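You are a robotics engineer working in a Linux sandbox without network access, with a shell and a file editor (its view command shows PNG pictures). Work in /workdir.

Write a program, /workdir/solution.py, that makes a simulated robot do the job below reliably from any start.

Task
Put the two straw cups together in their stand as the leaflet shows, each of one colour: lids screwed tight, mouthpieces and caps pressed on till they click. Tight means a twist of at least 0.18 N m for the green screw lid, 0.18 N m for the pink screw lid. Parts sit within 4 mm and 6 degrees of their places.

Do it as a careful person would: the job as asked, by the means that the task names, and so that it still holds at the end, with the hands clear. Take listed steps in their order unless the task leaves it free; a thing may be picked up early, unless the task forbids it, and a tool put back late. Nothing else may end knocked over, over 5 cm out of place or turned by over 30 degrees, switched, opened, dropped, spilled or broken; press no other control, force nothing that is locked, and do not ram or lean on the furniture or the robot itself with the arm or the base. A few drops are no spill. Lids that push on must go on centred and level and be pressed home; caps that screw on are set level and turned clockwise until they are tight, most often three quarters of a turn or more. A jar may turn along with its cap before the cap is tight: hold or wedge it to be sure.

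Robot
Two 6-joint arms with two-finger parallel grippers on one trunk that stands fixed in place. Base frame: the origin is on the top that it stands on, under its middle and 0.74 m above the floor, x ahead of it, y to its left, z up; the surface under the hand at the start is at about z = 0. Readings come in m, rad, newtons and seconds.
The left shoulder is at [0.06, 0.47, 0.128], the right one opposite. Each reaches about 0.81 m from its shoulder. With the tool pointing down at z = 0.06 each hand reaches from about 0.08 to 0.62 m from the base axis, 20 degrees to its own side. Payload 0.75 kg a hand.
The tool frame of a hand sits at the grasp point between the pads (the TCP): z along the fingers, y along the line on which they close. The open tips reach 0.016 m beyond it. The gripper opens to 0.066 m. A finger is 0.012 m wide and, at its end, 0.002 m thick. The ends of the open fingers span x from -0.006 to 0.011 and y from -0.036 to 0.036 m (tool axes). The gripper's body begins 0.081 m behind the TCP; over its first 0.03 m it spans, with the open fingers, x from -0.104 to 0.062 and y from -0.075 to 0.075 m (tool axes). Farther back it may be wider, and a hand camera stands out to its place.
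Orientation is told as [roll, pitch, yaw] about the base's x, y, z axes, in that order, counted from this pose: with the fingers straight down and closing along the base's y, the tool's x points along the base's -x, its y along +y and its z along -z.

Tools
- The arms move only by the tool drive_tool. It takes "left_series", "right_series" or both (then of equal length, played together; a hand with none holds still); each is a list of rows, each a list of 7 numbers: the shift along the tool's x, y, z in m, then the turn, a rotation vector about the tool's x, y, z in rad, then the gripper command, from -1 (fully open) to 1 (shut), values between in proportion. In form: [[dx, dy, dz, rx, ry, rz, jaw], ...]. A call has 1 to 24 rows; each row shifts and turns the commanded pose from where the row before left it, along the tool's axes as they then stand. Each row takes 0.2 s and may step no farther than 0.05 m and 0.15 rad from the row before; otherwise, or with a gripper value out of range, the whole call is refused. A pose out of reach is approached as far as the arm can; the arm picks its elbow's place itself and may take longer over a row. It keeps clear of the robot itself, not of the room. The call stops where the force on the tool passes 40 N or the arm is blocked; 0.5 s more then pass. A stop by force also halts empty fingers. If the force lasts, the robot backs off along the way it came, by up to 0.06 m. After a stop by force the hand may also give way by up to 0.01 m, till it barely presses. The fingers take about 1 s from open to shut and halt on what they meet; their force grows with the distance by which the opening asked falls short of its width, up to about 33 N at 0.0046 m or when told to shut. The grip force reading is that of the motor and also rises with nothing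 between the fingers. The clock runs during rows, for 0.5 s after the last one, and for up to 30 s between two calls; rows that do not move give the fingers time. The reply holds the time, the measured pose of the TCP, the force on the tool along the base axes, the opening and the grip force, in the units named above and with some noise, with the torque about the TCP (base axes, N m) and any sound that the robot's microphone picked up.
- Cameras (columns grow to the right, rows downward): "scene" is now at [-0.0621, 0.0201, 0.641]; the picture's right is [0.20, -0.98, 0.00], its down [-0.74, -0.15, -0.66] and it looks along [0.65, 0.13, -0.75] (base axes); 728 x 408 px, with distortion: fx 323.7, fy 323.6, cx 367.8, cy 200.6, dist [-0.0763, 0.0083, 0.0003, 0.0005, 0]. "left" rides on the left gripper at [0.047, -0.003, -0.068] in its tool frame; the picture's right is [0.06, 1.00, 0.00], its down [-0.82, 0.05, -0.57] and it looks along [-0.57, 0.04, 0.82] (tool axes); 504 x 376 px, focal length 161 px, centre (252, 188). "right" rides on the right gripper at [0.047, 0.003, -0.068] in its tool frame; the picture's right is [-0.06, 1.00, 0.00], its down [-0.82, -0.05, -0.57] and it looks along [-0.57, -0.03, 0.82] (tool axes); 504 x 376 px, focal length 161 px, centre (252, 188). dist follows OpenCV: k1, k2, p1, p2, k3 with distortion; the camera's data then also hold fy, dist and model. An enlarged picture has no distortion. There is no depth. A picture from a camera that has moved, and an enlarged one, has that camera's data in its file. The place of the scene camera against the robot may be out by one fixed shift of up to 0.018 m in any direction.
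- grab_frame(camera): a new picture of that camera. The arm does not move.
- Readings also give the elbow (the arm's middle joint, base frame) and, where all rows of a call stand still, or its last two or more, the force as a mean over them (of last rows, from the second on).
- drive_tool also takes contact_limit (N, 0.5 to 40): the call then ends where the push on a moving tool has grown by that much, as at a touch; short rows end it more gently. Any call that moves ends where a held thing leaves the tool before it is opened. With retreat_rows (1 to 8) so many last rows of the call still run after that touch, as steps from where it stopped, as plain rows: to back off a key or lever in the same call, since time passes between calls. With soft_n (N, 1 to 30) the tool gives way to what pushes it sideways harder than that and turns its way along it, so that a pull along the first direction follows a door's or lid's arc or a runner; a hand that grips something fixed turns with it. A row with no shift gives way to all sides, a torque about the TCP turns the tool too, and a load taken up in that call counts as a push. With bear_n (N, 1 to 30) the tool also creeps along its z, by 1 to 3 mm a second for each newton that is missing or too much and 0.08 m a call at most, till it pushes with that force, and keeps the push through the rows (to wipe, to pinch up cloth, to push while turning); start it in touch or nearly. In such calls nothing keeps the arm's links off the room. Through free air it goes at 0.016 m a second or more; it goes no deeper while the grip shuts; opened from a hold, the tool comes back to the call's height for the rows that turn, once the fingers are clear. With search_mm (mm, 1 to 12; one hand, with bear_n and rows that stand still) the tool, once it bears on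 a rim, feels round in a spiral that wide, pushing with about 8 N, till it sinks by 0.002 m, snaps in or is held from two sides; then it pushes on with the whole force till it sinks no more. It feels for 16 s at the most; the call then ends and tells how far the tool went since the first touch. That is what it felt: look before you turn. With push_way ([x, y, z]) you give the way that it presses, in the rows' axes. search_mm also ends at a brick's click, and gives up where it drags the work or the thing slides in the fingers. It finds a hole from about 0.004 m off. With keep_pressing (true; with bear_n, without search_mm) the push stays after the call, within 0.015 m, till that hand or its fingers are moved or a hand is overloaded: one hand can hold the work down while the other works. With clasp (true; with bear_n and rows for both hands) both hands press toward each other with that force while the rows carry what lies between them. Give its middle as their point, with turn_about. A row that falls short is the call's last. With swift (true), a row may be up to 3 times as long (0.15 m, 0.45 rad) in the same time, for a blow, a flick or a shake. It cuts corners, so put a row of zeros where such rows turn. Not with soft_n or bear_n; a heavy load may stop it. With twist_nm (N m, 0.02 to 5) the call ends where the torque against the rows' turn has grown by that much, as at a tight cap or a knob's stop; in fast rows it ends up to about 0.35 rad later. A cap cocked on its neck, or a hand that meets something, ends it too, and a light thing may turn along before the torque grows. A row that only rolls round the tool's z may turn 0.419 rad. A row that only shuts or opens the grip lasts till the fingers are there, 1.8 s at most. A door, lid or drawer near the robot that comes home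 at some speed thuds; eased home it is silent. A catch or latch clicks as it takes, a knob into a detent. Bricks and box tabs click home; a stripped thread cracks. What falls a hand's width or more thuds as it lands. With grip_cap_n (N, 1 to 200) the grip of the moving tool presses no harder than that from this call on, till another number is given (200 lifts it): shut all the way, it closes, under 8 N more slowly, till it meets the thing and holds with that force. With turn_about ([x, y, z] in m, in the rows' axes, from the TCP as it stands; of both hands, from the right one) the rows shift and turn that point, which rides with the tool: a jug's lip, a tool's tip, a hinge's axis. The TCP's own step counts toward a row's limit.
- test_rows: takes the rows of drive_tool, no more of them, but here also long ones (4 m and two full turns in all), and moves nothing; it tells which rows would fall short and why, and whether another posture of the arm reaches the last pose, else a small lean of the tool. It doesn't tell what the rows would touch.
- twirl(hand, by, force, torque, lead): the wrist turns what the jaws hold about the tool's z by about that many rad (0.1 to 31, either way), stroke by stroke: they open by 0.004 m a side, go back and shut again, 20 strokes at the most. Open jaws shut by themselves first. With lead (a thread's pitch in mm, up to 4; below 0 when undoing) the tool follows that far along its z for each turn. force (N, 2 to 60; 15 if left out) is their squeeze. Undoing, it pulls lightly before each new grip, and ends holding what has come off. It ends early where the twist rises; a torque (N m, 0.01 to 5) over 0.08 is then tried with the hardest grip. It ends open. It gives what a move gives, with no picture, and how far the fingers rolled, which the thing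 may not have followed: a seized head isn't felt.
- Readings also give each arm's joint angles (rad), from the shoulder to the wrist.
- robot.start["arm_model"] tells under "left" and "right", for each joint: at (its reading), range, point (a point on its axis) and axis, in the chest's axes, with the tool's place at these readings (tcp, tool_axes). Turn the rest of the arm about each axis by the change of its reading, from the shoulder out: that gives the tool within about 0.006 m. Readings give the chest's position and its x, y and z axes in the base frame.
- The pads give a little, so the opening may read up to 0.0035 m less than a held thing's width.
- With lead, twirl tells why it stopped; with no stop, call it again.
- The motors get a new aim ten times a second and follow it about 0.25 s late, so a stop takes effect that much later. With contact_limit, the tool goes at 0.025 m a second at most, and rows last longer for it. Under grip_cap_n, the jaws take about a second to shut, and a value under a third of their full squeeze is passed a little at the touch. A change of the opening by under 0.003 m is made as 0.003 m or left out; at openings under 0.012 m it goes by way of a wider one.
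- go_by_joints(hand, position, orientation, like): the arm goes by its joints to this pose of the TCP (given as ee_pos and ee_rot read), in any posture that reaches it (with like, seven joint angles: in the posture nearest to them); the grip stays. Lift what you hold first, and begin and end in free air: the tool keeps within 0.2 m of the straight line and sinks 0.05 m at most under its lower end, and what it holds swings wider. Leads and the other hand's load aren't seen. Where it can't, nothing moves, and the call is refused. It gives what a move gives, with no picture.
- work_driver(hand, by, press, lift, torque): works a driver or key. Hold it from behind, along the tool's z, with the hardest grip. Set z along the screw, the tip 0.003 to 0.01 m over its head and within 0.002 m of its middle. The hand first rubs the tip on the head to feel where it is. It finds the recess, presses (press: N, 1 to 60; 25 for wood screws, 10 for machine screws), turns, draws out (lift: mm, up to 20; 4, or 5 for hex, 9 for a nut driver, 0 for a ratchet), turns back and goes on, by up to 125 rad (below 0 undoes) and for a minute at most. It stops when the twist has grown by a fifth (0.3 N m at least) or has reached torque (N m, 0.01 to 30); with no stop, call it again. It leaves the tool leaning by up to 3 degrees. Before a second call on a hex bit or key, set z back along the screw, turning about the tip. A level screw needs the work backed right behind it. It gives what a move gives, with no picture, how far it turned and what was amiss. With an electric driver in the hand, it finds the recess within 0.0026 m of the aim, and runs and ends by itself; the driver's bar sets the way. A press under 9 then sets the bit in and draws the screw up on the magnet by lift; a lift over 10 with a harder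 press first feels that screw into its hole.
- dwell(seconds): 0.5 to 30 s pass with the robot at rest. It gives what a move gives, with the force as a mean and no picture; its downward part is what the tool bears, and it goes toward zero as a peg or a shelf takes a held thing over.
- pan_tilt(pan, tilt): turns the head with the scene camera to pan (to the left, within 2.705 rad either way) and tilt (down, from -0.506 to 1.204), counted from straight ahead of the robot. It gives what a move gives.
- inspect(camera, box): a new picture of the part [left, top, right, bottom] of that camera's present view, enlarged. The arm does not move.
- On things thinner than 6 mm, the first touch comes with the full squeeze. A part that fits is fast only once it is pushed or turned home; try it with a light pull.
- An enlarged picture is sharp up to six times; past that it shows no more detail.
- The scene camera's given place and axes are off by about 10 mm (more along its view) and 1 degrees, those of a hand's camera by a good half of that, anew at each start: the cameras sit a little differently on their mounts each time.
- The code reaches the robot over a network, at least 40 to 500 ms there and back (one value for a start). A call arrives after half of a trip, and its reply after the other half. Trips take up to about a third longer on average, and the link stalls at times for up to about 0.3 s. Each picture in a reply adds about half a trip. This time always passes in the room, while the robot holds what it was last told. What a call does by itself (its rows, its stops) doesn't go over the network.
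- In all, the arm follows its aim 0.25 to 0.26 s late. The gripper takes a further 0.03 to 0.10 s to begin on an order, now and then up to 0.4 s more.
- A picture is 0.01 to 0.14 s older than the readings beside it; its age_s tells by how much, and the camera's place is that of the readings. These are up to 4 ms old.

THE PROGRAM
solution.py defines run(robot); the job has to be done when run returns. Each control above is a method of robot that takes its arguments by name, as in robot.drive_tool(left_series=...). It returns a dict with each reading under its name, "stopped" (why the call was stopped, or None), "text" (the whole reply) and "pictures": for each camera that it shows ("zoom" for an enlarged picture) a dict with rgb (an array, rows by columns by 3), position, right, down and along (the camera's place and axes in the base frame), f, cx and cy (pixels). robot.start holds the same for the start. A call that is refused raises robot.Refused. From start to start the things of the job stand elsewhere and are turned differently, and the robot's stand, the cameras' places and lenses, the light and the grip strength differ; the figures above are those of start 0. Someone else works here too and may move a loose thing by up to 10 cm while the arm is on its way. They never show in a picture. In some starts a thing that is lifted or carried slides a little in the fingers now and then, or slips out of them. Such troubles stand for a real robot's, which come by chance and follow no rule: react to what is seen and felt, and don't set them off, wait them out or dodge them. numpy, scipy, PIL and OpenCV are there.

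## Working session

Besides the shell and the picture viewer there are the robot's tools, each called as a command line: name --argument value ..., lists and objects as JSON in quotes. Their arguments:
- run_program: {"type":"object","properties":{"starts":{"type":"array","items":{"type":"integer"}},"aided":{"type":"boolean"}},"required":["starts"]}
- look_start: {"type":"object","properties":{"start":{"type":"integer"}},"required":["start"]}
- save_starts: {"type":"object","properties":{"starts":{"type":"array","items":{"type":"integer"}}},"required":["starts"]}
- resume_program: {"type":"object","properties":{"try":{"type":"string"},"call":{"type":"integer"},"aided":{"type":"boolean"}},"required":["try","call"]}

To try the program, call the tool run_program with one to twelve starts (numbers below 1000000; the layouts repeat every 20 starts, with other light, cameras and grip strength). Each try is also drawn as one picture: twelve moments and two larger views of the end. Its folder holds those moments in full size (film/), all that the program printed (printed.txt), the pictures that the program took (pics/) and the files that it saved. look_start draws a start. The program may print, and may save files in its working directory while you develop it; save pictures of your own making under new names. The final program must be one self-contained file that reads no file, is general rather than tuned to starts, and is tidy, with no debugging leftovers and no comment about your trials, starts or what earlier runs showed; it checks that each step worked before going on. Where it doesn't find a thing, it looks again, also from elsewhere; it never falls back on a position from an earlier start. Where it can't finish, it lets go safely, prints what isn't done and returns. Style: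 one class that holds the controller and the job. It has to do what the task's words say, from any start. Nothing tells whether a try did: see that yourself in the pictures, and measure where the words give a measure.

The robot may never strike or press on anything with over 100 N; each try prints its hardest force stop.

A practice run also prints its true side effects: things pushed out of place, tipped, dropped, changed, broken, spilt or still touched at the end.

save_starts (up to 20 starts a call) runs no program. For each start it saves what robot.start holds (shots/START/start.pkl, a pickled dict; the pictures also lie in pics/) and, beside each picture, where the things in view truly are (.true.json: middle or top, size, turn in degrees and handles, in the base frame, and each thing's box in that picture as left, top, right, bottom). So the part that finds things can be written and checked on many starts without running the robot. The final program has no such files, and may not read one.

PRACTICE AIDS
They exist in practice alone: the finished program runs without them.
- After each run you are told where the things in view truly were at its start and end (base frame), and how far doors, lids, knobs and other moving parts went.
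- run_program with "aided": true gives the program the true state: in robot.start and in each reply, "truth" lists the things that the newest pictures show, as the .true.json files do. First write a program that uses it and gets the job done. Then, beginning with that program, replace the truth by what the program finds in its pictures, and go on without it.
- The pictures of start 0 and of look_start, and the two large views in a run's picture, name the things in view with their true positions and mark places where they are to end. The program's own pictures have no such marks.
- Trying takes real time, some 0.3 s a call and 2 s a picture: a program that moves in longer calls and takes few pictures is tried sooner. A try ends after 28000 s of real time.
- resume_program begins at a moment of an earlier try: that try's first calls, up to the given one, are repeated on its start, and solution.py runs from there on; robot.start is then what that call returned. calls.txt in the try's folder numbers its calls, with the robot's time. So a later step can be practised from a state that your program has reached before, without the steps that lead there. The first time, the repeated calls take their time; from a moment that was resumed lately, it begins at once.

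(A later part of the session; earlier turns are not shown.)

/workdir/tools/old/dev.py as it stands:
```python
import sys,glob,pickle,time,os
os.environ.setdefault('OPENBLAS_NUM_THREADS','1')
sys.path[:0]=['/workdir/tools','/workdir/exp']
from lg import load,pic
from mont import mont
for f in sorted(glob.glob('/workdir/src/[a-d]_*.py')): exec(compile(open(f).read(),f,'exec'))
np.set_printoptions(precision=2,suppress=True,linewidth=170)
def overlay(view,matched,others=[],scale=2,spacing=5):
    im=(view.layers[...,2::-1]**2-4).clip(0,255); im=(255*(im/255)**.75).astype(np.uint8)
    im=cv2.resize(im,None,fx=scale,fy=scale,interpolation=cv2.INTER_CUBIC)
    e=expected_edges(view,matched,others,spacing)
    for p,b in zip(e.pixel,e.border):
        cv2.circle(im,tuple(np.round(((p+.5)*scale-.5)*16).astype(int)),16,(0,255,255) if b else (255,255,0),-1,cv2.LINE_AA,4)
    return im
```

```bash
cd /workdir; cat src/f_plan.py src/e_arm.py; cat tools/dev_tail.py; cat tools/n.sh tools/tr.py
```

```text
# ---------------------------------------------------------------------------- planning

def through(*postures):
    """Close joint waypoints from one posture to the next."""
    return np.vstack([np.linspace(a, b, 2 + int(norm((b - a) * (1, 1, 0.8, 0.4, 0.4, 0.25)) / 0.025))
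                      for a, b in zip(postures, postures[1:])])


def free_path(arm, goal, things, random):
    """A short way to the goal's joint angles that keeps well clear of the things, or None."""
    load = apply(arm.hold, arm.load.shape.skin) if arm.load else None
    gap = max(arm.gap, WIDEST * (1 - arm.jaw) / 2)
    ends = room_around(arm, np.array([arm.q, goal]), gap, things, load)

    def is_free(path, wanted):
        tips = links(path)[2][:, :3, 3]
        allowed = np.minimum((ends - 2 * MM + 0.15 * norm(tips[:, None] - tips[[0, -1]])).min(1), wanted)
        return all(np.all(room_around(arm, path[::k], gap, things, load) >= allowed[::k]) for k in (5, 1))

    def raised(q, height):
        T = links(q)[2]
        options = joints_for(pose(T[:3, :3], T[:3, 3] * np.linspace(1, (0.6, 0.6, 1), 9) + EZ * height))
        return options[np.argmax(np.minimum(joint_room(options), 0))]

    routes = [()] + [(raised(arm.q, a), raised(goal, b)) for a in (0, 0.05, 0.1, 0.17) for b in (0, 0.05, 0.1, 0.17)]
    middle = (arm.q + goal) / 2 * (1, 0, 0, 1, 1, 1) + (0, -0.3, 1.6, 0, 0, 0)
    for via in middle + random.normal(size=(24, 6)) * (0.4, 0.3, 0.3, 0.5, 0.3, 0.5):
        routes.append((raised(arm.q, random.uniform(0, 0.12)), via, raised(goal, random.uniform(0, 0.12))))
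    paths = sorted((through(arm.q, *route, goal) for route in routes
                    if all(joint_room(q) > -0.05 for q in route)), key=len)
    return next((path for wanted in (0.028, 0.01) for path in paths if is_free(path, wanted)), None)


def viewing_postures(arm, target, things, random, count=9):
    """Postures with widely differing wrists from which the hand's camera sees the target."""
    x, y, z, heading, tilt, spin = random.uniform((-0.2, -0.05, 0.17, -np.pi, 0, -np.pi),
                                                  (0.08, 0.3, 0.26, np.pi, 1.1, np.pi), (3000, 6)).T
    tools = pose(about(EZ, heading) @ about(EY, tilt) @ about(EZ, spin) @ DOWN, target + np.c_[x, y * arm.sign, z])
    cameras, q = tools @ arm.mount, joints_for(inverse(arm.base) @ tools)
    facing = np.sum(unit(target - cameras[:, :3, 3]) * (tools[:, :3, :3] @ (-0.8, 0, 0.6)), 1)
    q = q[(joint_room(q) > 0.2) & (facing > 0.8) & (np.abs(q[:, 3]) < 1.8)]
    q = q[room_around(arm, q, WIDEST, things + [thing("parts", TABLE, pose(p=EZ * 0.11))]) > 0.029]
    chosen = [q[norm(q - arm.q).argmin()]]
    while len(chosen) < count:
        chosen.append(q[norm((q[:, None] - chosen) * (2, 1, 1, 1, 1.5, 0.6)).min(1).argmax()])
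    tour = [chosen.pop(0)]
    while chosen:
        tour.append(chosen.pop(norm(chosen - tour[-1]).argmin()))
    return tour


# Where a part may be held, in mm: x, z, width and the depth of the tips beyond that point;
# then a cost and the angles in degrees by which the line of closing may be rolled about x.
GRIP_SITES = {
    CUP: [(0, 84, 52, 8, 0, [0]), (0, 84, 52, 5, 0.3, [0]), (0, 58, 58.6, 10, 1.5, [0]), (0, 20, 55, 12, 1.5, [0])],
    RING: [(50, 1, 7, 10, 0, [0]), (41.5, 3, 7, 7, 0.4, range(-75, 76, 15)), (41.5, 3, 7, 4.5, 0.8, range(-75, 76, 15)),
           (56.3, -17, 7, 7, 1, [0])],
    STRAW: [(0, 103, 10, 11, 0, [0]), (0, 104, 10, 6, 0.4, [0]), (0, 62, 7, 7, 1.2, [0]), (0, 40, 7, 5, 1.6, [0])],
    LID: [(0, 23, 37.8, 3, 0, [0]), (0, 24.5, 37.8, 3, 0.6, [0]), (0, 12, 59.6, 6, 0.8, [0])],
    MOUTHPIECE: [(0, 11, 17, 5.5, 0, [0]), (0, 11, 17, 3.5, 0.3, [0]), (0, 19, 38, 4.5, 1.2, [90])],
    CAP: [(0, 30, 44.4, 11, 0, [0]), (0, 34, 44.4, 6, 0.4, [0]), (0, 15, 44.2, 7, 1, [0])],
}
# Manners of taking it: how much wider the fingers open in mm, by how many degrees they may stand
# askew, so that a lying part swings into line as they close, and a cost.
MANNERS = [(13, 0, 0), (7, 0, 1.2), (19, 24, 1), (19, -24, 1)]
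BACK_OFF = 0.05


@cache
def grips_for(kind):
    """Poses of the tool on a part at which only the pads touch it; held tells the pose once they have closed."""
    def touch(tools, *gaps):
        balls = np.vstack([hand_balls(gap) for gap in gaps])
        return clearance(apply_each(tools, balls[:, :3]), balls[:, 3], [thing(kind, SHAPES[kind], pose())]).min(1) < 3e-4

    grips = []
    for x, z, width, bite, cost, rolls in GRIP_SITES[kind]:
        roll, pitch, flip = np.reshape(np.meshgrid(rolls, np.arange(-170, 181, 10), [0, 180] if x else [0]), (3, -1)) * DEG
        site, pads = pose(p=(x * MM, 0, z * MM)), pose(p=(-PAD[0], 0, bite * MM - TIP))
        turns = pose(about(EX, roll) @ about(EY, pitch) @ DOWN @ about(EZ, flip))
        turns = turns[~touch(site @ turns @ pads, (width + 2.5) * MM)]
        holds = [Record(tool=T, gap=min((width + 10) * MM, WIDEST), skew=0) for T in site @ turns @ pads]
        for spare, skew, extra in MANNERS if kind in (STRAW, MOUTHPIECE, CAP) and not any(rolls) else MANNERS[:2]:
            tools, gap = site @ pose(about(EX, skew * DEG)) @ turns @ pads, min((width + spare) * MM, WIDEST)
            grips += [Record(tool=T, gap=gap, skew=skew, held=held, width=width * MM, cost=cost + extra)
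                      for T, held, blocked in zip(tools, holds, touch(tools, gap)) if not blocked]
    return grips


def approaches(arm, kind, T, grips, things, rise, eye=None, slack=0):
    """For each grip, the cost and the best tool pose for taking a part from pose T or leaving it there.

    The part is also raised by rise, the hand keeps out of the sight of eye if it can, and there is
    room for it to swing about the pads by the angle slack.
    """
    count = 2 if kind == RING else 72 if len(grips) == 1 else 36
    level = swing(EZ, T[:3, 2]) @ about(EZ, np.arctan2(T[1, 2], T[0, 2]))
    spun = pose((T[:3, :3] if kind == RING else level) @ about(EZ, np.arange(count) * 2 * np.pi / count), T[:3, 3])
    tools = spun @ np.array([grip.tool for grip in grips])[:, None]
    q = joints_for(inverse(arm.stand) @ np.stack([tools, tools @ pose(p=-EZ * BACK_OFF), pose(p=EZ * rise) @ tools]))
    room, (gaps, skews) = joint_room(q).min(0) - slack, np.array([(grip.gap, grip.skew) for grip in grips]).T
    possible = (room > 0) & (np.abs(q - q[0]).max((0, -1)) < 0.8) & (tools[..., 2, 2] < 0.3 - slack)
    possible &= (skews == 0)[:, None] | (np.abs(spun[:, 2, 0]) > 0.85)
    space = np.zeros(room.shape)
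    for gap in np.unique(gaps):
        chosen = possible & (gaps == gap)[:, None]
        space[chosen] = 1
        for stage in q:
            space[chosen] = np.minimum(space[chosen], room_around(arm, stage[chosen], gap, things, slack=slack))
            chosen &= space > 2.5 * MM
    cost = (0.4 * np.arccos(np.clip(-tools[..., 2, 2], -1, 1)) ** 2 + 1.5 * np.clip(1 - room / 0.3, 0, 1) ** 2
            + 2 * np.clip(1 - space / 0.008, 0, 1) ** 2 + 0.02 * norm(q[0, ..., 3::2]) ** 2)
    if eye is not None:
        palm = (tools @ (-0.02, 0, -0.11, 1))[..., :3] - T[:3, 3]
        cost += np.clip(1.2 - norm(np.cross(palm, unit(eye - T[:3, 3]))) / 0.08, 0, 0.7)
    cost[space <= 2.5 * MM] = np.inf
    return cost.min(1), tools[np.arange(len(grips)), cost.argmin(1)]


# ---------------------------------------------------------------------------- the arms

SIDES = {"left": 1, "right": -1}
UPPER_ARM, FOREARM, HAND, ELBOW_OFFSET = 0.30587, 0.3, 0.1997, 0.196
JOINT_LOW = np.array([-2.6, -1.55, 0.47, -2.75, 0.3, -2.85])
JOINT_HIGH = np.array([2.6, 1.12, 2.88, 2.75, 2.08, 2.85])
DEAD_BAND = np.array([2.2, 8.0, 3.8, 2.0, 2.0, 2.0]) * 1e-3
JOINT_STIFFNESS = np.array([43, 265, 227, 10, 37, 10])
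DOWN = np.diag([-1.0, 1.0, -1.0])
WIDEST, TIP, PAD = 0.066, 0.0163, np.array([0.0033, 0, 0.01])

FINGER = np.array([(-2.5, -0.5, 17), (9.5, -0.5, 17), (-2.5, 3, 17), (9.5, 3, 17), (-14, -0.5, -55),
                   (-28, 28, -55), (25, -0.5, -43), (25, 27, -40), (34, -0.5, -55), (34, 28, -55)])
FINGERS = [shape(block(FINGER * (1, side, 1)), box((-24, 30), (0, 30 * side), (-75, -55))) for side in (1, -1)]
PALM_BOXES = [((-20, 20), (-75, 75), (-100, -68)), ((-40, 22), (-35, 35), (-160, -82)),
              ((22, 62), (-10, 10), (-95, -68)), ((-112, -40), (-24, 24), (-145, -95))]
PALM = shape(*(box(*spans) for spans in PALM_BOXES), box((-22, 22), (-32, 32), (-220, -160)))
FOREARM_SHAPE = shape(rod((0, 0, -30), (0, 0, 200), 30), rod((0, 0, 200), (0, 0, 320), 40))
UPPER_ARM_SHAPE = shape(box((-75, 25), (-45, 45), (0, 330)))
ARM_FOOT = shape(rod((0, 0, 0), (0, 0, 14), 110), rod((0, 0, 0), (0, 0, 85), 78), rod((0, 0, 0), (0, 0, 165), 62),
                 box((-240, 0), (-55, 55), (0, 80)))


def links(q):
    """Poses of the upper arm, the forearm and the tool, from the shoulder."""
    waist = about(EZ, q[..., 0])
    upper = waist @ about(EY, q[..., 1] + ELBOW_OFFSET)
    fore = waist @ about(EY, q[..., 1] + q[..., 2]) @ about(EZ, q[..., 3])
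    tool = fore @ about(EY, q[..., 4]) @ about(EZ, q[..., 5])
    elbow = upper[..., 2] * UPPER_ARM
    return pose(upper), pose(fore, elbow), pose(tool, elbow + fore[..., 2] * FOREARM + tool[..., 2] * HAND)


def joints_for(T):
    """Joint angles, elbow up, for tool poses given from the shoulder."""
    wrist = T[..., :3, 3] - T[..., :3, 2] * HAND
    cosine = (norm(wrist) ** 2 - UPPER_ARM ** 2 - FOREARM ** 2) / (2 * UPPER_ARM * FOREARM)
    bend = np.arccos(np.clip(cosine, -1, 1))
    waist = np.arctan2(wrist[..., 1], wrist[..., 0])
    lean = (np.arctan2(norm(wrist[..., :2]), wrist[..., 2])
            - np.arctan2(FOREARM * np.sin(bend), UPPER_ARM + FOREARM * np.cos(bend)))
    M = (about(EZ, waist) @ about(EY, lean + bend)).swapaxes(-1, -2) @ T[..., :3, :3]
    return np.stack([waist, lean - ELBOW_OFFSET, bend + ELBOW_OFFSET, np.arctan2(M[..., 1, 2], M[..., 0, 2]),
                     np.arccos(np.clip(M[..., 2, 2], -1, 1)), np.arctan2(M[..., 2, 1], -M[..., 2, 0])], -1)


def lead_for_push(q):
    """How far each soft joint has to be ordered beyond its place to press down with one newton."""
    return (links(q)[2][2, 3] - links(q + 1e-4 * np.eye(6))[2][:, 2, 3]) / 1e-4 / JOINT_STIFFNESS


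def joint_room(q):
    return np.minimum(q - JOINT_LOW, JOINT_HIGH - q).min(-1)


def jaw_for(gap):
    return max(1 - 2 * gap / WIDEST, -1.0)


def finger_things(arm):
    return [thing("finger", form, arm.pose @ pose(p=EY * side * arm.gap / 2), None, arm)
            for form, side in zip(FINGERS, (1, -1))]


def arm_things(arm):
    upper, fore, _ = links(arm.q)
    return finger_things(arm) + [thing("palm", PALM, arm.pose, None, arm),
                                 thing("forearm", FOREARM_SHAPE, arm.base @ fore),
                                 thing("upper arm", UPPER_ARM_SHAPE, arm.base @ upper)]


def hand_balls(gap):
    """Rows of x, y, z and radius that fill the hand."""
    balls = []
    for back in (1.3, 4, 7.5, 12, 18, 26, 36, 48, 62):
        radius = 1.1 + 0.21 * back
        low, high = -2 - 0.36 * back + 0.8 * radius, 8.7 + 0.3 * back - 0.8 * radius
        balls += [(x, side * (gap / MM / 2 + radius), TIP / MM - back, radius)
                  for x in np.linspace(low, high, 3) for side in (1, -1)]
    for spans in PALM_BOXES:
        xs, ys, zs = (np.linspace(a + 8, b - 8, 2 + (b - a - 16) // 28) for a, b in spans)
        balls += [(x, y, z, 13) for x in xs for y in ys for z in zs]
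    return np.array(balls) * MM


def room_around(arm, q, gap, things, load=None, slack=0):
    """The least clearance of the hand, the forearm and the load's points in each posture."""
    _, fore, tool = (arm.base @ T for T in links(q))
    balls = hand_balls(gap)
    balls[:, 3] += slack * np.maximum(-balls[:, 2], 0)
    if load is not None:
        balls = np.vstack([balls, np.c_[load, np.zeros(len(load))]])
    bone = np.linspace(0.03, FOREARM, 10)[:, None] * EZ
    points = np.concatenate([apply_each(tool, balls[:, :3]), apply_each(fore, bone)], 1)
    room = clearance(points, np.r_[balls[:, 3], np.full(len(bone), 0.042)], things).min(1, initial=1)
    lens = apply_each(inverse(fore) @ tool, balls[(balls[:, 0] < -0.09) & (balls[:, 3] > 0), :3])
    lens[..., 2] = np.maximum(lens[..., 2] - FOREARM, 0)
    return np.minimum(room, norm(lens).min(1) - 0.045)


MODEL_SPREAD = np.r_[np.array([10, 10, 5]) * MM, np.array([0.5, 0.5, 0.01]) * DEG, [5 * MM] * 3, [0.6 * DEG] * 3,
                     np.array([0.8, 0.5, 0.5, 2.5, 2.5, 2.5]) * DEG]


def use_model(arm, model):
    """Sets where the shoulder and the camera truly sit and how the joints' readings err."""
    arm.model, arm.offsets = model, model[12:]
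    arm.base = arm.stand = nudged(pose(p=arm.shoulder), model[:3], model[3:6])
    arm.mount = nudged(arm.told_mount, model[6:9], model[9:12])


def calibrate(arm, sightings):
    """Fits the arm's model to (joint readings, true camera pose, weights) sightings."""
    def misses(model):
        use_model(arm, model)
        cameras = arm.base @ links(readings + arm.offsets)[2] @ arm.mount
        return np.array([weights @ difference(seen, T) for (_, seen, weights), T in zip(sightings, cameras)])

    readings, model, trust = np.array([q for q, _, _ in sightings]), arm.model, 1
    for _ in range(4):
        miss = misses(model)
        rates = np.array([((miss - misses(model + step)) * trust).ravel() / 1e-3
                          for step in np.diag(MODEL_SPREAD) * 1e-3])
        model = model + MODEL_SPREAD * np.linalg.solve(rates @ rates.T + np.eye(len(model)),
                                                       rates @ (miss * trust).ravel() - model / MODEL_SPREAD)
        trust = 1 / np.hypot(1, norm(misses(model)) / 4)[:, None]
    return norm(misses(model))




# ============================================================================ development wrapper
import os as _os, pickle as _pickle, time as _time, traceback as _traceback
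np.set_printoptions(precision=2, suppress=True, linewidth=200)
cv2.setNumThreads(1)
_D = Record(log=None, text=None, calls=0, shots=0, time=0, job=None)


def _fmt(a):
    if isinstance(a, (float, np.floating)): return f"{a:.2f}"
    if isinstance(a, (list, tuple)): return "(" + " ".join(map(_fmt, a)) + ")"
    return str(a)


def overlay(view, matched, others=[], scale=2, spacing=6):
    im = (view.layers[..., 2::-1] ** 2 - 4).clip(0, 255); im = (255 * (im / 255) ** .75).astype(np.uint8)
    im = cv2.resize(im, None, fx=scale, fy=scale, interpolation=cv2.INTER_CUBIC)
    e = expected_edges(view, matched, others, spacing)
    for p, b in zip(e.pixel, e.border):
        cv2.circle(im, tuple(np.round(((p + .5) * scale - .5) * 16).astype(int)), 14, (0, 255, 255) if b else (255, 255, 0), -1, cv2.LINE_AA, 4)
    return im


def note(tag, *args):
    if args and hasattr(args[0], "layers"):
        _D.shots += 1
        if _D.text: cv2.imwrite(f"o{_D.shots:03d}_{tag}.jpg", overlay(*args, scale=1 if args[0].size[0] > 600 else 1.5), [1, 85])
        args = (f"o{_D.shots:03d}",)
        return
    print(f"[{_D.calls} o{_D.shots}]", tag, *map(_fmt, args), file=_D.text, flush=True)


def checkpoint(job):
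    if _D.text:
        _pickle.dump({k: v for k, v in vars(job).items() if k != "robot"}, open(f"state{_D.calls}.pkl", "wb"))
    note("checkpoint", _D.time)


def _refresh(job):
    fresh = StrawCupJob(job.robot)
    for part, new in zip(job.parts + job.arms, fresh.parts + fresh.arms):
        for k, v in vars(new).items(): vars(part).setdefault(k, v)
    for part in job.parts: part.shape = SHAPES[part.kind]
    for k, v in vars(fresh).items(): vars(job).setdefault(k, v)


class _Logged:
    def __init__(self, robot, start):
        self._robot, self.start, self.Refused = robot, start, robot.Refused
        self._keep("start", {}, start)

    def _keep(self, name, args, reply):
        r = dict(reply)
        r["pictures"] = {c: {**p, "rgb": cv2.imencode(".png", p["rgb"])[1]} for c, p in reply["pictures"].items()}
        _pickle.dump((name, args, r), _D.log); _D.log.flush()

    def __getattr__(self, name):
        def call(**args):
            reply = getattr(self._robot, name)(**args)
            _D.calls += 1; _D.time = reply.get("time", _D.time)
            self._keep(name, args, reply)
            if reply.get("heard"): note("HEARD", reply["heard"])
            return reply
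        return call


def run(robot):
    _D.log, _D.text = open("log.pkl", "wb"), open("notes.txt", "w")
    try:
        if robot.start["time"] > 1 and _RESUME:
            start = _pickle.load(open(_os.path.dirname(_RESUME) + "/log.pkl", "rb"))[2]
            for p in start["pictures"].values(): p["rgb"] = cv2.imdecode(p["rgb"], 1)
            job = StrawCupJob(_Logged(robot, start))
            vars(job).update(_pickle.load(open(_RESUME, "rb")))
            _D.calls = int(_os.path.basename(_RESUME)[5:-4])
            _refresh(job)
            StrawCupJob.prepare = lambda self: None
        else:
            job = StrawCupJob(_Logged(robot, robot.start))
        (_experiment if "_experiment" in globals() else StrawCupJob.run)(job)
    except Exception:
        note("CRASH", _traceback.format_exc()); print(_traceback.format_exc()[-100:])
    note("cpu", _time.process_time(), "sim", _D.time)
#!/bin/bash
# n.sh RUN FROM TO [exclude-regex]
sed 's/  */ /g' /workdir/runs/$1/notes.txt | awk -F'[[ ]' -v a=$2 -v b=$3 '!/^\[/ || ($2>=a && $2<=b)' | grep -Ev "${4:-settle|slid|lower}" | cut -c1-170
from dev import *
"""tr.py RUN NAME SIDE FROM TO: truth of a part beside the tool readings"""
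run,name,side,a,b=sys.argv[1:6]
first=int(open(f'/workdir/runs/{run}/notes.txt').read().split()[0][1:]); first=first if first>45 else 0
for i,(n,k,r) in enumerate(load(run),first):
    if int(a)<=i<=int(b) and 'time' in r:
        t=[t for t in r.get('truth',[]) if t['name'] in name.split(',')]
        x,y,z=r[side+'_ee_rot']; T=pose(about(EZ,z)@about(EY,y)@about(EX,x)@DOWN,r[side+'_ee_pos'])
        print(i,r['time'],(T[:3,3]/MM).round(1),'%.0f'%(180-tilt_of(T)/DEG),'gap %.1f'%(r[side+'_finger_gap']/MM),r[side+'_grasp_force'],*[f"{(np.array(t['centre'])/MM).round()} y{t['yaw']:.0f} t{t['tilt']} {(apply(inverse(T),t['centre'])/MM).round()}" for t in t])
```

```bash
cd /workdir; tools/n.sh 026_start1 715 790 'settle|slid' | cut -c1-150 | head -70; cd tools; python3 tr.py 026_start1 'pink mouthpiece,pink cup' right 722 752 | cut -c1-190
```

```text
[716 o28] measure [ 0.86 0.27 0.69 -0.07 0.37 0.1 ] pink mouthpiece 1.00 25 1.00 28 
[716 o28] off pink mouthpiece [-0.82 0.28 15.9 ] 0.55 0.00 mate [ -0.92 -67.91 31.89] 0.63
[716 o28] lower [ 0.82 -0.28 -7.9 ] 6.24 (0.60 -0.10 2.40)
[717 o28] lower [ 0.55 -0.07 -5.6 ] 5.14 (-0.10 0.20 1.60)
[718 o28] lower [-0.04 0.27 -4.57] 5.34 (-0.20 -0.30 1.70)
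[719 o28] lower [-0.16 0.08 -2.57] 4.54 (-1.50 -0.40 2.20)
[720 o28] lower [-0.69 0.15 -2.18] 5.34 (1.00 -0.40 1.40)
[721 o28] lower [-0.79 0.05 -1.78] 6.14 (-1.30 -0.60 3.00)
[722 o28] lower [-0.9 -0.19 -1.51] 7.04 (0.30 0.40 3.60)
[723 o28] lower [-0.76 0.09 -0.43] 7.14 (1.40 0.90 3.80)
[725 o30] measure [ 0.74 0.3 1.04 -0.04 0.35 0.16] pink mouthpiece 0.95 21 0.94 32 
[725 o30] off pink mouthpiece [0.72 0.11 8.72] 0.72 0.00 mate [ -0.82 -67.98 31.89] 0.62
[725 o30] lower [-0.72 -0.11 -8.72] 7.14 (1.40 0.90 3.80)
[726 o30] lower [-0.64 -0.16 -8.25] 8.64 (1.60 0.50 4.50)
[727 o30] lower [-0.21 -0.31 -7.59] 9.94 (1.50 -0.10 6.20)
[728 o30] lower [-0.24 -0.32 -7.39] 11.74 (1.70 0.50 6.30)
[732 o32] measure [ 1.18 -0.12 1.04 -0.06 0.21 0.18] pink mouthpiece 1.00 53 1.00 42 
[732 o32] off pink mouthpiece [0.36 0.14 7.1 ] 1.45 0.00 mate [ -0.87 -67.83 31.9 ] 0.54
[732 o32] checkpoint 937.40
[737 o32] found pink mouthpiece [302.44 -28.95 151.74] 2.64 False 0.32 0.00 1.00
[737 o33] plan pink mouthpiece right 0.13 0.00 0.05 0.08 tilt 8.54 10.00 17.00 30.00 0
[739 o34] measure [ 0.64 0.85 1.03 -0.07 0.17 -0.04] pink mouthpiece 0.00 0 0.59 22 
[739 o34] pick moved [ 0.29 -0.91 -0.11 -0.91 -0.78 -0.41]
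[744 o34] gripped 15.80 17.00 9.60
[746 o35] measure [ 1.17 -0.07 2.74 -0.06 0.23 0.06] pink mouthpiece 0.67 9 0.86 29 
[746 o35] in hand [ 1.25 -1.42 -4.04 0.56 -1.66 0.02] 0.00
[749 o35] WIDER pink mouthpiece 0.25 8 0.67 30
[749 o37] measure [ 1.17 0.57 0.36 -0.28 0.34 0.07] pink mouthpiece 0.76 34 0.63 30 
[749 o37] off pink mouthpiece [-0.86 -0.36 52.19] 25.90 4.14 mate [ 1.98 -68.67 31.95] 0.57
[749 o37] TROUBLE the pink mouthpiece has turned in the fingers
[749 o37] checkpoint 963.50
[750 o37] WIDER pink mouthpiece 0.52 23 0.53 19
[750 o38] measure [ 1.26 0.24 0.11 -0.24 0.39 0.05] pink mouthpiece 0.50 4 0.88 24 
[750 o38] in hand [ 1.64 -1.47 -5.01 0.7 -2.13 1.32] 0.00
[753 o38] WIDER pink mouthpiece 0.17 12 0.78 27
[753 o40] measure [-0.21 0.92 0.69 -0.21 -0.14 -0.2 ] pink mouthpiece 0.20 10 0.87 39 
[753 o40] TROUBLE the pink mouthpiece isn't where it should be
[753 o40] checkpoint 968.60
[754 o41] measure [ 0.86 1.34 0.92 -0.49 0.18 0.04] pink mouthpiece 0.43 7 0.89 37 
[754 o41] in hand [ 4.73 -0.6 -6.2 -0.28 2.5 -3.39] 1.88
[757 o43] measure [-0.06 -1.12 -0.68 0.38 -0.54 0.17] pink mouthpiece 0.60 10 0.93 28 
[757 o43] off pink mouthpiece [-1.07 -0.87 30.41] 0.04 5.99 mate [ 4.01 -69.28 31.86] 1.25
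[760 o45] measure [-0.45 -1.13 -0.88 0.44 -0.62 0.21] pink mouthpiece 0.60 10 0.85 27 
[760 o45] off pink mouthpiece [-0.3 -0.6 28.7] 0.35 4.77 mate [ 3.97 -69.54 31.79] 1.08
[760 o45] lower [ 0.3 0.6 -11.7] 7.61 (-0.40 -0.30 2.00)
[761 o45] lower [ -0.44 -0.37 -10.74] 8.41 (0.60 1.10 1.70)
[762 o45] lower [-0.26 -0.05 -7.31] 6.81 (0.60 2.30 2.60)
[763 o45] lower [-0.16 -0.05 -5.31] 6.61 (0.80 2.10 3.40)
[764 o45] lower [-0.08 0.57 -1.38] 4.51 (2.00 3.00 1.40)
[765 o45] lower [-0.3 0.36 -1.29] 6.21 (-1.40 -0.80 0.00)
[766 o45] lower [-0.62 -0.39 0.39] 6.31 (1.20 1.80 3.10)
[768 o47] measure [-0.59 -0.56 -0.74 0.38 -0.7 0.24] pink mouthpiece 1.00 5 0.76 25 
[768 o47] off pink mouthpiece [-0.08 0.66 16.52] 0.39 4.23 mate [ 4.27 -69.45 31.79] 1.07
[768 o47] lower [ 0.08 -0.66 -8.52] 6.31 (1.20 1.80 3.10)
[769 o47] lower [ 0.17 -0.57 -7.12] 6.11 (2.10 2.30 2.30)
[770 o47] lower [ 0.57 0.08 -3.79] 4.01 (2.20 3.00 2.40)
[771 o47] lower [ 0.24 -0.24 -3.6 ] 5.01 (1.20 2.20 2.50)
[772 o47] lower [ 0.44 -0.04 -1.59] 4.21 (1.40 3.70 1.70)
[773 o47] lower [ 0.44 -0.04 -1.39] 5.21 (-1.00 0.00 0.90)
[774 o47] lower [0.05 0.07 0.11] 4.91 (2.70 2.80 2.20)
[776 o49] measure [-0.44 0.05 -0.65 0.25 -0.66 0.22] pink mouthpiece 1.00 3 0.87 31 
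[776 o49] off pink mouthpiece [-0.41 1.08 8.21] 0.51 3.75 mate [ 4.59 -69.85 31.78] 1.23
[776 o49] lower [ 0.41 -1.08 -8.21] 4.91 (2.70 2.80 2.20)
[777 o49] lower [-0.01 -1.18 -6.42] 5.11 (1.70 2.80 2.50)
[778 o49] lower [-0.33 0.02 -2.41] 3.11 (2.70 4.00 1.80)
[779 o49] lower [-0.36 0.65 0.51] 2.21 (3.30 4.50 1.50)
[780 o49] HEARD thud
[783 o49] WIDER pink mouthpiece 0.10 21 0.48 66
[783 o51] measure [-1.14 -0.93 -0.37 0.37 -0.67 0.3 ] pink mouthpiece 0.10 20 0.59 56 
[783 o51] TROUBLE the pink mouthpiece isn't where it should be
722 928.7 [313.6 -28.5 156.4] 64 gap 15.8 12.8 [309. -18.  65.] y-170 t0 [-77.   2.  50.] [309. -17. 160.] y-88 t1 [ 9. -1. 10.]
723 929.8 [313.5 -28.8 155.3] 64 gap 15.8 12.8 [309. -18.  65.] y-170 t0 [-76.   3.  50.] [308. -18. 159.] y-88 t1 [ 8. -2.  9.]
726 931.7 [313.4 -28.8 154.8] 64 gap 15.8 12.9 [309. -18.  65.] y-170 t0 [-76.   2.  49.] [308. -18. 158.] y-88 t1 [ 8. -2.  9.]
727 932.8 [313.  -28.7 154.1] 65 gap 15.8 12.7 [309. -18.  65.] y-170 t0 [-76.   3.  48.] [308. -18. 158.] y-88 t1 [ 8. -2.  9.]
728 933.8 [313.  -28.7 153.9] 65 gap 15.8 13.0 [309. -18.  65.] y-170 t0 [-75.   2.  48.] [308. -18. 157.] y-88 t1 [ 8. -2.  9.]
729 935.3 [312.3 -30.3 146.9] 64 gap 26.8 0.1 [309. -18.  65.] y-170 t0 [-68.   4.  47.] [308. -18. 157.] y-88 t1 [15. -1.  7.]
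730 937.4 [326.1 -72.3 166.8] 64 gap 26.8 0.1 [309. -18.  65.] y-170 t0 [-67.   4.  96.] [308. -18. 157.] y-88 t1 [16. -1. 56.]
733 943.3 [ 280.9 -559.7  283. ] 3 gap 26.8 0.1 [309. -18.  65.] y-170 t0 [ -8. 532. 242.] [308. -18. 157.] y-88 t1 [ -6. 536. 150.]
738 950.5 [321.6 -26.2 199.2] 8 gap 29.6 0.1 [309. -18.  65.] y-170 t0 [ -5.   0. 135.] [308. -18. 157.] y-88 t1 [ 9.  1. 44.]
740 952.8 [319.7 -24.4 163.9] 7 gap 29.6 0.0 [309. -18.  65.] y-170 t0 [ -0.   1. 100.] [308. -18. 157.] y-88 t1 [12.  0.  9.]
741 954.5 [317.3 -23.1 150.4] 8 gap 29.6 0.2 [309. -18.  65.] y-170 t0 [-2.  0. 86.] [308. -18. 157.] y-88 t1 [11.  0. -5.]
742 955.5 [316.7 -22.9 150.6] 8 gap 29.6 0.0 [309. -18.  65.] y-170 t0 [-3.  0. 86.] [308. -18. 157.] y-88 t1 [11.  0. -5.]
743 956.6 [315.7 -23.2 152.4] 8 gap 29.6 0.0 [309. -18.  65.] y-170 t0 [-3.  1. 88.] [308. -18. 157.] y-88 t1 [10.  1. -3.]
744 959.1 [314.6 -23.4 153.7] 8 gap 15.8 9.6 [309. -18.  66.] y-170 t0 [-4.  2. 88.] [307. -19. 158.] y-88 t2 [ 9.  0. -3.]
745 961.2 [313.8 -24.7 204.7] 7 gap 15.8 9.2 [307. -19. 117.] y-170 t0 [-3.  2. 88.] [307. -20. 209.] y-88 t2 [ 9.  1. -3.]
747 963.5 [313.  -19.7 182.1] 12 gap 15.8 8.8 [395.   3.  39.] y14 t88 [-86.  64. 127.] [306. -15. 187.] y-93 t5 [ 9.  0. -3.]
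751 968.6 [318.6 -22.1 180.6] 13 gap 15.6 9.3 [389.   4.  38.] y25 t87 [-76.  60. 129.] [312. -17. 185.] y-93 t6 [ 9.  1. -2.]
```

```bash
cd /workdir; tools/n.sh 026_start1 790 1100 'settle|slid|lower' | grep -i -E "cap|press|HEARD" | cut -c1-150 | head -60
```

```text
[806 o57] plan green dust cap left 0.67 0.00 0.18 0.49 tilt 28.66 60.00 44.40 57.40 0
[808 o57] WIDER green dust cap 0.03 37 0.38 8
[808 o58] measure [ 0.81 -0.98 3.5 0.27 -0.33 -0.1 ] green dust cap 0.57 46 0.12 16 
[808 o58] found green dust cap [496.07 327.2 23.89] 89.75 True 0.96 0.01 0.93
[808 o59] TROUBLE the green dust cap has moved
[816 o60] plan green dust cap left 0.88 0.00 0.21 0.67 tilt 22.13 70.00 44.40 57.40 0
[818 o61] measure [-0.7 0.23 2.19 0.01 -0.04 -0.03] green dust cap 0.97 38 0.86 7 
[824 o62] measure [-0.33 0.26 2.83 0.06 -0.06 -0. ] green dust cap 0.96 78 0.30 23 
[827 o62] WIDER green dust cap 0.68 111 0.33 70
[827 o64] measure [-2.66 -0.8 0.96 0.44 -0.56 -0.06] green dust cap 0.69 111 0.40 68 
[827 o64] off green dust cap [-2.67 0.35 64.14] 3.48 0.46 mate [-0.49 68.84 98.18] 0.60
[830 o66] measure [-2.71 -0.46 0.84 0.38 -0.6 -0.04] green dust cap 0.80 66 0.63 98 
[830 o66] off green dust cap [-0.54 -0.58 15.91] 0.42 0.67 mate [-0.46 68.8 98.22] 0.66
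[838 o68] measure [-2.59 -0.26 0.26 0.19 -0.59 -0.05] green dust cap 0.89 56 0.62 97 
[838 o68] off green dust cap [-0.07 0.5 4.92] 0.51 0.47 mate [-0.52 68.75 98.1 ] 0.69
[844 o70] measure [-2.33 -0.17 0.35 0.21 -0.52 0.05] green dust cap 0.93 54 0.63 110 
[844 o70] off green dust cap [-0.22 -0.17 0.66] 0.49 0.63 mate [-0.37 68.77 98. ] 0.71
[849 o72] measure [-2.61 -0.03 1.86 0.42 -0.5 -0.04] green dust cap 0.89 102 0.64 126 
[849 o72] off green dust cap [ 0.03 0.37 -2.47] 1.60 0.00 mate [-0.56 68.69 98.07] 0.60
[853 o72] WIDER green dust cap 0.69 75 0.66 148
[853 o74] measure [-0.24 -0.64 1.12 0.21 -0.24 -0.09] green dust cap 0.66 73 0.67 153 
[853 o74] off green dust cap [-0.04 0.21 -3.19] 1.29 0.00 mate [-0.19 68.65 97.95] 0.68
[856 o74] WIDER green dust cap 0.71 56 0.72 141
[856 o76] measure [-0.09 -0.17 1.93 0.17 -0.01 -0.25] green dust cap 0.80 54 0.78 128 
[856 o76] off green dust cap [-0.5 0.09 -4.37] 0.08 0.00 mate [-0.08 68.75 97.89] 0.66
[870 o76] HEARD snap
[875 o78] measure [-0.05 -0.5 1.31 0.31 -0.13 -0.04] green dust cap 0.76 67 0.63 126 
[875 o78] off green dust cap [-0.32 0.23 -5.06] 0.56 0.00 mate [-0.05 68.64 97.9 ] 0.67
```

```bash
cd /workdir; cat src/c_vision.py
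```

```text
# ---------------------------------------------------------------------------- vision

def camera_pose(picture):
    u, _, vt = np.linalg.svd(np.c_[picture["right"], picture["down"], picture["along"]])
    return pose(u @ vt, picture["position"])


def colour_maps(image):
    """How green and how pink each pixel is, from 0 to 1; wood and greys are neither."""
    logs = cv2.log(image + 10)
    red, blue = logs[..., 0] - logs[..., 1], logs[..., 2] - logs[..., 1]
    magenta = 0.85 * red + 0.52 * blue
    green = np.minimum(-magenta - 0.12, 1.5 * (-red - 0.02)) / 0.16
    pink = np.minimum(magenta - 0.12, blue + 0.30) / 0.12
    return np.clip(np.dstack([green, pink]), 0, 1)


def view_of(picture, body, mount=None):
    """A picture whose camera sits at mount on body, a record with a pose."""
    image = cv2.GaussianBlur(picture["rgb"].astype(np.float32), (0, 0), 0.8)
    return Record(layers=np.dstack([np.sqrt(image + 4), colour_maps(image)]), f=picture["f"],
                  centre=np.array([picture["cx"], picture["cy"]]) - 0.5,
                  size=np.array(image.shape[1::-1]), body=body,
                  mount=pose() if mount is None else mount)


def eye_of(view):
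    return view.body.pose @ view.mount


def project(view, points):
    """Pixels and depths of points."""
    local = apply(inverse(eye_of(view)), points)
    depth = local[..., 2:]
    return view.centre + view.f * local[..., :2] / np.maximum(depth, 5 * MM), depth[..., 0]


def rays(view, pixels):
    flat = (np.asarray(pixels, float) - view.centre) / view.f
    return unit(np.concatenate([flat, np.ones_like(flat[..., :1])], -1)) @ eye_of(view)[:3, :3].T


def on_level(view, pixels, height):
    """Where the rays through the pixels meet a level plane."""
    eye, ray = eye_of(view)[:3, 3], rays(view, pixels)
    return eye + ray * ((height - eye[2]) / np.minimum(ray[..., 2:], -1e-3))


def hit_cones(cones, eye, ray):
    axis, (r0, z0, r1, z1) = cones[:, 3:6], cones[:, 6:10].T
    start = eye - cones[:, :3]
    height = np.sum(start * axis, 1)
    start = start - height[:, None] * axis
    slope = (r1 - r0) / (z1 - z0)
    radius = r0 + slope * (height - z0)
    climb = ray @ axis.T
    a = 1 - climb ** 2 * (1 + slope ** 2) + 1e-15
    b = ray @ start.T - climb * (slope * radius)
    square = b * b - a * (np.sum(start ** 2, 1) - radius ** 2)
    t = (-b - np.sqrt(np.abs(square)) * np.sign(z1 - z0)) / a
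    share = (height - z0 + t * climb) / (z1 - z0)
    t[(square < 0) | (np.abs(share - 0.5) > 0.5) | (t < 0)] = np.inf
    k = t.argmin(1)
    t = t[np.arange(len(ray)), k]
    point = eye + ray * np.minimum(t, 9)[:, None] - cones[k, :3]
    outward = unit(point - np.sum(point * axis[k], 1)[:, None] * axis[k])
    return t, outward * cones[k, 10:11] + axis[k] * cones[k, 11:12]


def hit_block(planes, eye, ray):
    rate = ray @ planes[:, :3].T + 1e-15
    t = -(planes[:, :3] @ eye + planes[:, 3]) / rate
    entry = np.where(rate < 0, t, -np.inf)
    first = entry.max(1)
    met = (first < np.where(rate > 0, t, np.inf).min(1)) & (first > 0)
    return np.where(met, first, np.inf), planes[entry.argmax(1), :3]


def cast(things, eye, ray):
    """Distance, index of the thing (-1 for none) and surface normal where each ray first hits."""
    distance, index, normal = np.full(len(ray), np.inf), np.full(len(ray), -1), np.zeros_like(ray)
    for i, item in enumerate(things):
        form, R = item.shape, item.pose[:3, :3]
        middle = apply(item.pose, form.centre) - eye
        beyond = middle @ middle - form.radius ** 2
        near = np.flatnonzero(ray @ middle > (np.sqrt(beyond) if beyond > 0 else -9))
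        if not len(near):
            continue
        back = inverse(squashed(item))
        aim = ray[near] @ back[:3, :3].T
        local = apply(back, eye), unit(aim)
        hits = [hit_block(b.planes, *local) for b in form.blocks]
        if len(form.cones):
            hits.append(hit_cones(form.cones, *local))
        for t, facing in hits:
            t /= norm(aim)
            closer = t < distance[near]
            k = near[closer]
            distance[k], index[k], normal[k] = t[closer], i, facing[closer] @ R.T
    return distance, index, normal


def spread(counts):
    """Item numbers and evenly spaced shares for so many samples of each item."""
    counts = np.asarray(counts, int)
    item = np.repeat(np.arange(len(counts)), counts)
    return item, (np.arange(len(item)) - (np.cumsum(counts) - counts)[item] + 0.5) / counts[item]


def contour(item, view, spacing):
    """Rows of point, tangent, outward direction and silhouette flag along a thing's edges."""
    form, T = item.shape, squashed(item)
    eye = apply(inverse(T), eye_of(view)[:3, 3])
    step = max(spacing * norm(form.centre - eye) / view.f, 0.8 * MM)
    rows = []

    def creases(points, tangents, first, second):
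        sight = eye - points
        front = np.sum(first * sight, 1) > 0, np.sum(second * sight, 1) > 0
        outline = front[0] != front[1]
        keep = outline | front[0] & (np.sum(first * second, 1) < 0.8)
        rows.append(np.c_[points, tangents, unit(first + second), outline][keep])

    if len(form.cones):
        k, share = spread(np.clip(2 * np.pi * form.circles[:, 9] / step, 6, 90))
        c, angle = form.circles[k], 2 * np.pi * share[:, None]
        axis = c[:, 3:6]
        out = c[:, 6:9] * np.cos(angle) + np.cross(axis, c[:, 6:9]) * np.sin(angle)
        creases(c[:, :3] + out * c[:, 9:10] + axis * c[:, 10:11], np.cross(axis, out),
                out * c[:, 11:12] + axis * c[:, 12:13], out * c[:, 13:14] + axis * c[:, 14:15])
        k, share = spread(np.minimum(norm(form.cones[:, 8:10] - form.cones[:, 6:8]) / step + 0.5, 30))
        c = form.cones[k]
        axis, offset = c[:, 3:6], eye - c[:, :3]
        height = np.sum(offset * axis, 1)
        offset = offset - height[:, None] * axis
        cosine = (c[:, 10] * c[:, 6] + c[:, 11] * (c[:, 7] - height)) / (c[:, 10] * norm(offset) + 1e-12)
        keep, cosine = (np.abs(cosine) < 1) & (c[:, 10] > 0), np.clip(cosine, -1, 1)[:, None]
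        run = c[:, 8:10] - c[:, 6:8]
        at = c[:, 6:8] + run * share[:, None]
        for side in (1, -1):
            out = unit(offset) * cosine + np.cross(axis, unit(offset)) * side * np.sqrt(1 - cosine ** 2)
            rows.append(np.c_[c[:, :3] + out * at[:, :1] + axis * at[:, 1:],
                              unit(out * run[:, :1] + axis * run[:, 1:]),
                              out * c[:, 10:11] + axis * c[:, 11:12], keep][keep])
    for solid in form.blocks:
        k, share = spread(np.clip(norm(solid.edges[:, 3:6] - solid.edges[:, :3]) / step, 1, 60))
        e = solid.edges[k]
        creases(e[:, :3] + (e[:, 3:6] - e[:, :3]) * share[:, None], unit(e[:, 3:6] - e[:, :3]),
                e[:, 6:9], e[:, 9:12])
    rows = np.vstack(rows)
    return np.c_[apply(T, rows[:, :3]), rows[:, 3:6] @ T[:3, :3].T, rows[:, 6:9] @ T[:3, :3].T, rows[:, 9]]


def expected_edges(view, matched, others, spacing):
    """The points on the matched things where the picture should show an edge."""
    rows = np.vstack([np.c_[c, np.full(len(c), i)]
                      for i, c in enumerate(contour(item, view, spacing) for item in matched)])
    pixel, depth = project(view, rows[:, :3])
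    inside = (depth > 0.02) & np.all((pixel > 4) & (pixel < view.size - 5), 1)
    rows, pixel = rows[inside], pixel[inside]
    everything, eye = matched + others, eye_of(view)[:3, 3]
    sight = rows[:, :3] + rows[:, 6:9] * 0.05 * MM - eye
    visible = cast(everything, eye, unit(sight))[0] > norm(sight) - 1.5 * MM
    rows, pixel = rows[visible], pixel[visible]
    across = unit(project(view, rows[:, :3] + rows[:, 3:6] * 1e-4)[0] - pixel)[:, ::-1] * (1, -1)
    outward = project(view, rows[:, :3] + rows[:, 6:9] * 1e-4)[0] - pixel
    across *= np.where(np.sum(across * outward, 1) < 0, -1, 1)[:, None]
    beside = pixel + across * np.array([-2.2, -0.4, 0.4, 2.5])[:, None, None]
    _, index, normal = cast(everything, eye, rays(view, beside.reshape(-1, 2)))
    index, normal = index.reshape(4, -1), normal.reshape(4, -1, 3)
    palette = list(COLOURS) + ["wood", "white", "black", None]
    codes = np.array([palette.index(t.colour) for t in everything] + [len(palette)])
    owner = rows[:, 10].astype(int)
    own = codes[index] == codes[owner]
    clear = np.all(codes[index] != palette.index(None), 0)
    border = own[0] & own[1] & ~own[2] & ~own[3] & (rows[:, 9] > 0)
    alike = np.sum(normal[:-1] * normal[1:], -1) > 0.8
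    shading = own.all(0) & alike[0] & alike[2] & ~alike[1]
    keep = clear & (border | shading)
    hue = np.where(border & (codes[owner] < len(COLOURS)), codes[owner], -1)
    return Record(point=rows[keep, :3], pixel=pixel[keep], across=across[keep], owner=owner[keep],
                  hue=hue[keep], border=border[keep])


def sample(layers, pixels):
    pixels = pixels.astype(np.float32)
    return cv2.remap(layers, pixels[..., 0], pixels[..., 1], cv2.INTER_LINEAR,
                     borderMode=cv2.BORDER_REPLICATE)


def seen_edges(view, edges, reach):
    """Up to three offsets across each expected edge at which the picture has one (inf for none)."""
    if not len(edges.pixel):
        return np.zeros((0, 3))
    steps = np.arange(-reach - 3, reach + 4)
    line = edges.pixel[:, None] + edges.across[:, None] * steps[:, None]
    along = edges.across[:, None, ::-1] * (1.5, -1.5)
    strip = sum(sample(view.layers, line + k * along) for k in (-1, 0, 1)) / 3
    coloured = edges.hue[:, None] >= 0
    change = strip[:, 3:-1, :3] - strip[:, 1:-3, :3]
    slope = np.hypot(norm(change), 3 * coloured * (change @ (0.85, -1.37, 0.52)))
    tint = strip[np.arange(len(strip)), :, 3 + np.maximum(edges.hue, 0)]
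    drop = (tint[:, :-4] - tint[:, 4:])[:, 1:-1]
    before, here, after = slope[:, :-2], slope[:, 1:-1], slope[:, 2:]
    peak = (here >= before) & (here > after) & np.where(coloured, drop > 0.2, here > 0.3)
    strength = np.where(peak, np.where(coloured, drop * here, here), 0)
    offset = steps[3:-3] + (before - after) / (2 * (before - 2 * here + after) - 1e-9)
    best = np.argsort(-strength, 1)[:, :3]
    strength = np.take_along_axis(strength, best, 1)
    return np.where(strength > 0.3 * strength[:, :1], np.take_along_axis(offset, best, 1), np.inf)


def edge_rates(view, edges, matched, bodies):
    """How far each edge moves across itself, in pixels, as the bodies shift, turn and are squashed."""
    eye = eye_of(view)
    local = apply(inverse(eye), edges.point)
    slant = -np.sum(edges.across * local[:, :2], 1) / local[:, 2]
    push = np.c_[edges.across, slant] @ eye[:3, :3].T * (view.f / local[:, 2:])
    columns = [np.zeros((len(push), 0))]
    for body in bodies:
        rides = np.array([item is body or item.carrier is body for item in matched], float)
        sign = rides[edges.owner] - (view.body is body)
        hand = (getattr(body, "carrier", None) or body).pose
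        pinch = (hand[:3, 3] - edges.point) @ hand[:3, 1] * (push @ hand[:3, 1])
        columns.append(np.c_[push, np.cross(edges.point - body.pose[:3, 3], push), pinch] * sign[:, None])
    return np.hstack(columns), norm(push)


def nearest(offsets, expected):
    return offsets[np.arange(len(offsets)), np.abs(offsets - expected[:, None]).argmin(1)]


def stiffness(shift, turn, squash=1e-8):
    """Information matrix for a pose known to so many mm and degrees along the base axes."""
    return np.diag(1 / np.r_[np.broadcast_to(shift, 3) * MM, np.broadcast_to(turn, 3) * DEG, squash] ** 2)


def pinched(item):
    """Information matrix for a held part, which can slide and pivot between the pads."""
    hand, change = item.carrier.pose, np.eye(7)
    change[:3, :3] = change[3:6, 3:6] = hand[:3, :3].T
    change[:3, 3:6] = hand[:3, :3].T @ np.cross(np.eye(3), item.pose[:3, 3] - apply(hand, PAD))
    return change.T @ stiffness((1, 0.4, 1), (0.8, 2, 0.8), JOINTS[item.kind].give) @ change


def fit(sights, free, reaches=(10, 5, 3), spacing=7):
    """Moves the free bodies till the matched things' edges lie on those of the pictures.

    sights lists (view, matched things, other things); free lists (body, prior information).
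    Each matched thing gets a match record that tells how much of its outline and its inner edges
    was found. Returns the covariance of the free poses.
    """
    bodies, size = [body for body, _ in free], 7 * len(free)
    prior, total = block_diag(*(information for _, information in free)), np.zeros(size)
    things = list({id(t): t for _, matched, others in sights for t in matched + others}.values())
    for reach in reaches:
        parts = []
        for view, matched, others in sights:
            edges = expected_edges(view, matched, others, spacing)
            rates, scale = edge_rates(view, edges, matched, bodies)
            crowd = np.maximum(np.bincount(edges.owner, minlength=1)[edges.owner] / 40, 1)
            parts.append((rates, seen_edges(view, edges, reach), np.hypot(0.4, scale * 0.1 * MM),
                          np.where(edges.hue >= 0, 1, 0.5) / crowd, edges.border,
                          np.array([id(t) for t in matched])[edges.owner]))
        rates, offsets, noise, trust, border, owner = (np.concatenate(p) for p in zip(*parts))
        step = np.zeros(size)
        for width in np.geomspace(reach / 2, max(reach / 6, 1), 6):
            target = np.clip(nearest(offsets, rates @ step), -1e3, 1e3)
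            miss = (target - rates @ step) / np.maximum(width, 2 * noise)
            weighted = rates.T * (trust / (1 + miss ** 2) ** 2 / np.maximum(noise, width / 3) ** 2)
            information = prior + weighted @ rates
            step = np.linalg.solve(information, weighted @ target - prior @ total)
        total += step
        moves = {}
        for (body, stiff), change in zip(free, step.reshape(-1, 7)):
            moves[id(body)] = nudged(body.pose, change[:3], change[3:6]) @ inverse(body.pose)
            body.pose = moves[id(body)] @ body.pose
            if stiff[6, 6] < 1e12:
                body.squash = np.clip(body.squash + change[6], 0, 0.4)
        for item in things:
            if id(item.carrier) in moves:
                item.pose = moves[id(item.carrier)] @ item.pose
    found = np.abs(nearest(offsets, rates @ step) - rates @ step) < 3.2 * noise
    for item in (t for _, matched, _ in sights for t in matched):
        outer, inner = (owner == id(item)) & border, (owner == id(item)) & ~border
        item.match = Record(outline=found[outer].sum() / max(outer.sum(), 1), outer=outer.sum(),
                            detail=found[inner].sum() / max(inner.sum(), 1), inner=inner.sum(),
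                            share=found[outer | inner].sum() / max((outer | inner).sum(), 1),
                            count=found[outer | inner].sum(),
                            worth=np.sum(found[outer] - 0.6) + 0.6 * np.sum(found[inner] - 0.5))
    return inverse(information)


def borne_out(item, outline, detail):
    """Whether about these shares of a fitted thing's outline and inner edges were found."""
    match = item.match
    return (match.outline - outline) * match.outer > -3 and (match.detail - detail) * match.inner > -6


def best_shift(view, matched, others, reach):
    """The shift in pixels that best lays the things' coloured outlines on the picture's."""
    edges = expected_edges(view, matched, others, 6)
    keep = np.flatnonzero(edges.hue >= 0)
    keep = keep[::1 + len(keep) // 300]
    if not len(keep):
        return np.zeros(2)
    steps = np.linspace(-reach, reach, 31)
    shifts = np.stack(np.meshgrid(steps, steps), -1).reshape(-1, 2)
    score = -0.08 * len(keep) * norm(shifts / reach) ** 2
    for hue in np.unique(edges.hue[keep]):
        k = keep[edges.hue[keep] == hue]
        tint = cv2.GaussianBlur(view.layers[..., 3 + hue], (0, 0), reach / 18)
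        for side in (1, -1):
            spots = edges.pixel[k] - side * edges.across[k] * reach / 14
            score += side * sample(tint, spots[:, None] + shifts).sum(0)
    return shifts[score.argmax()]
```

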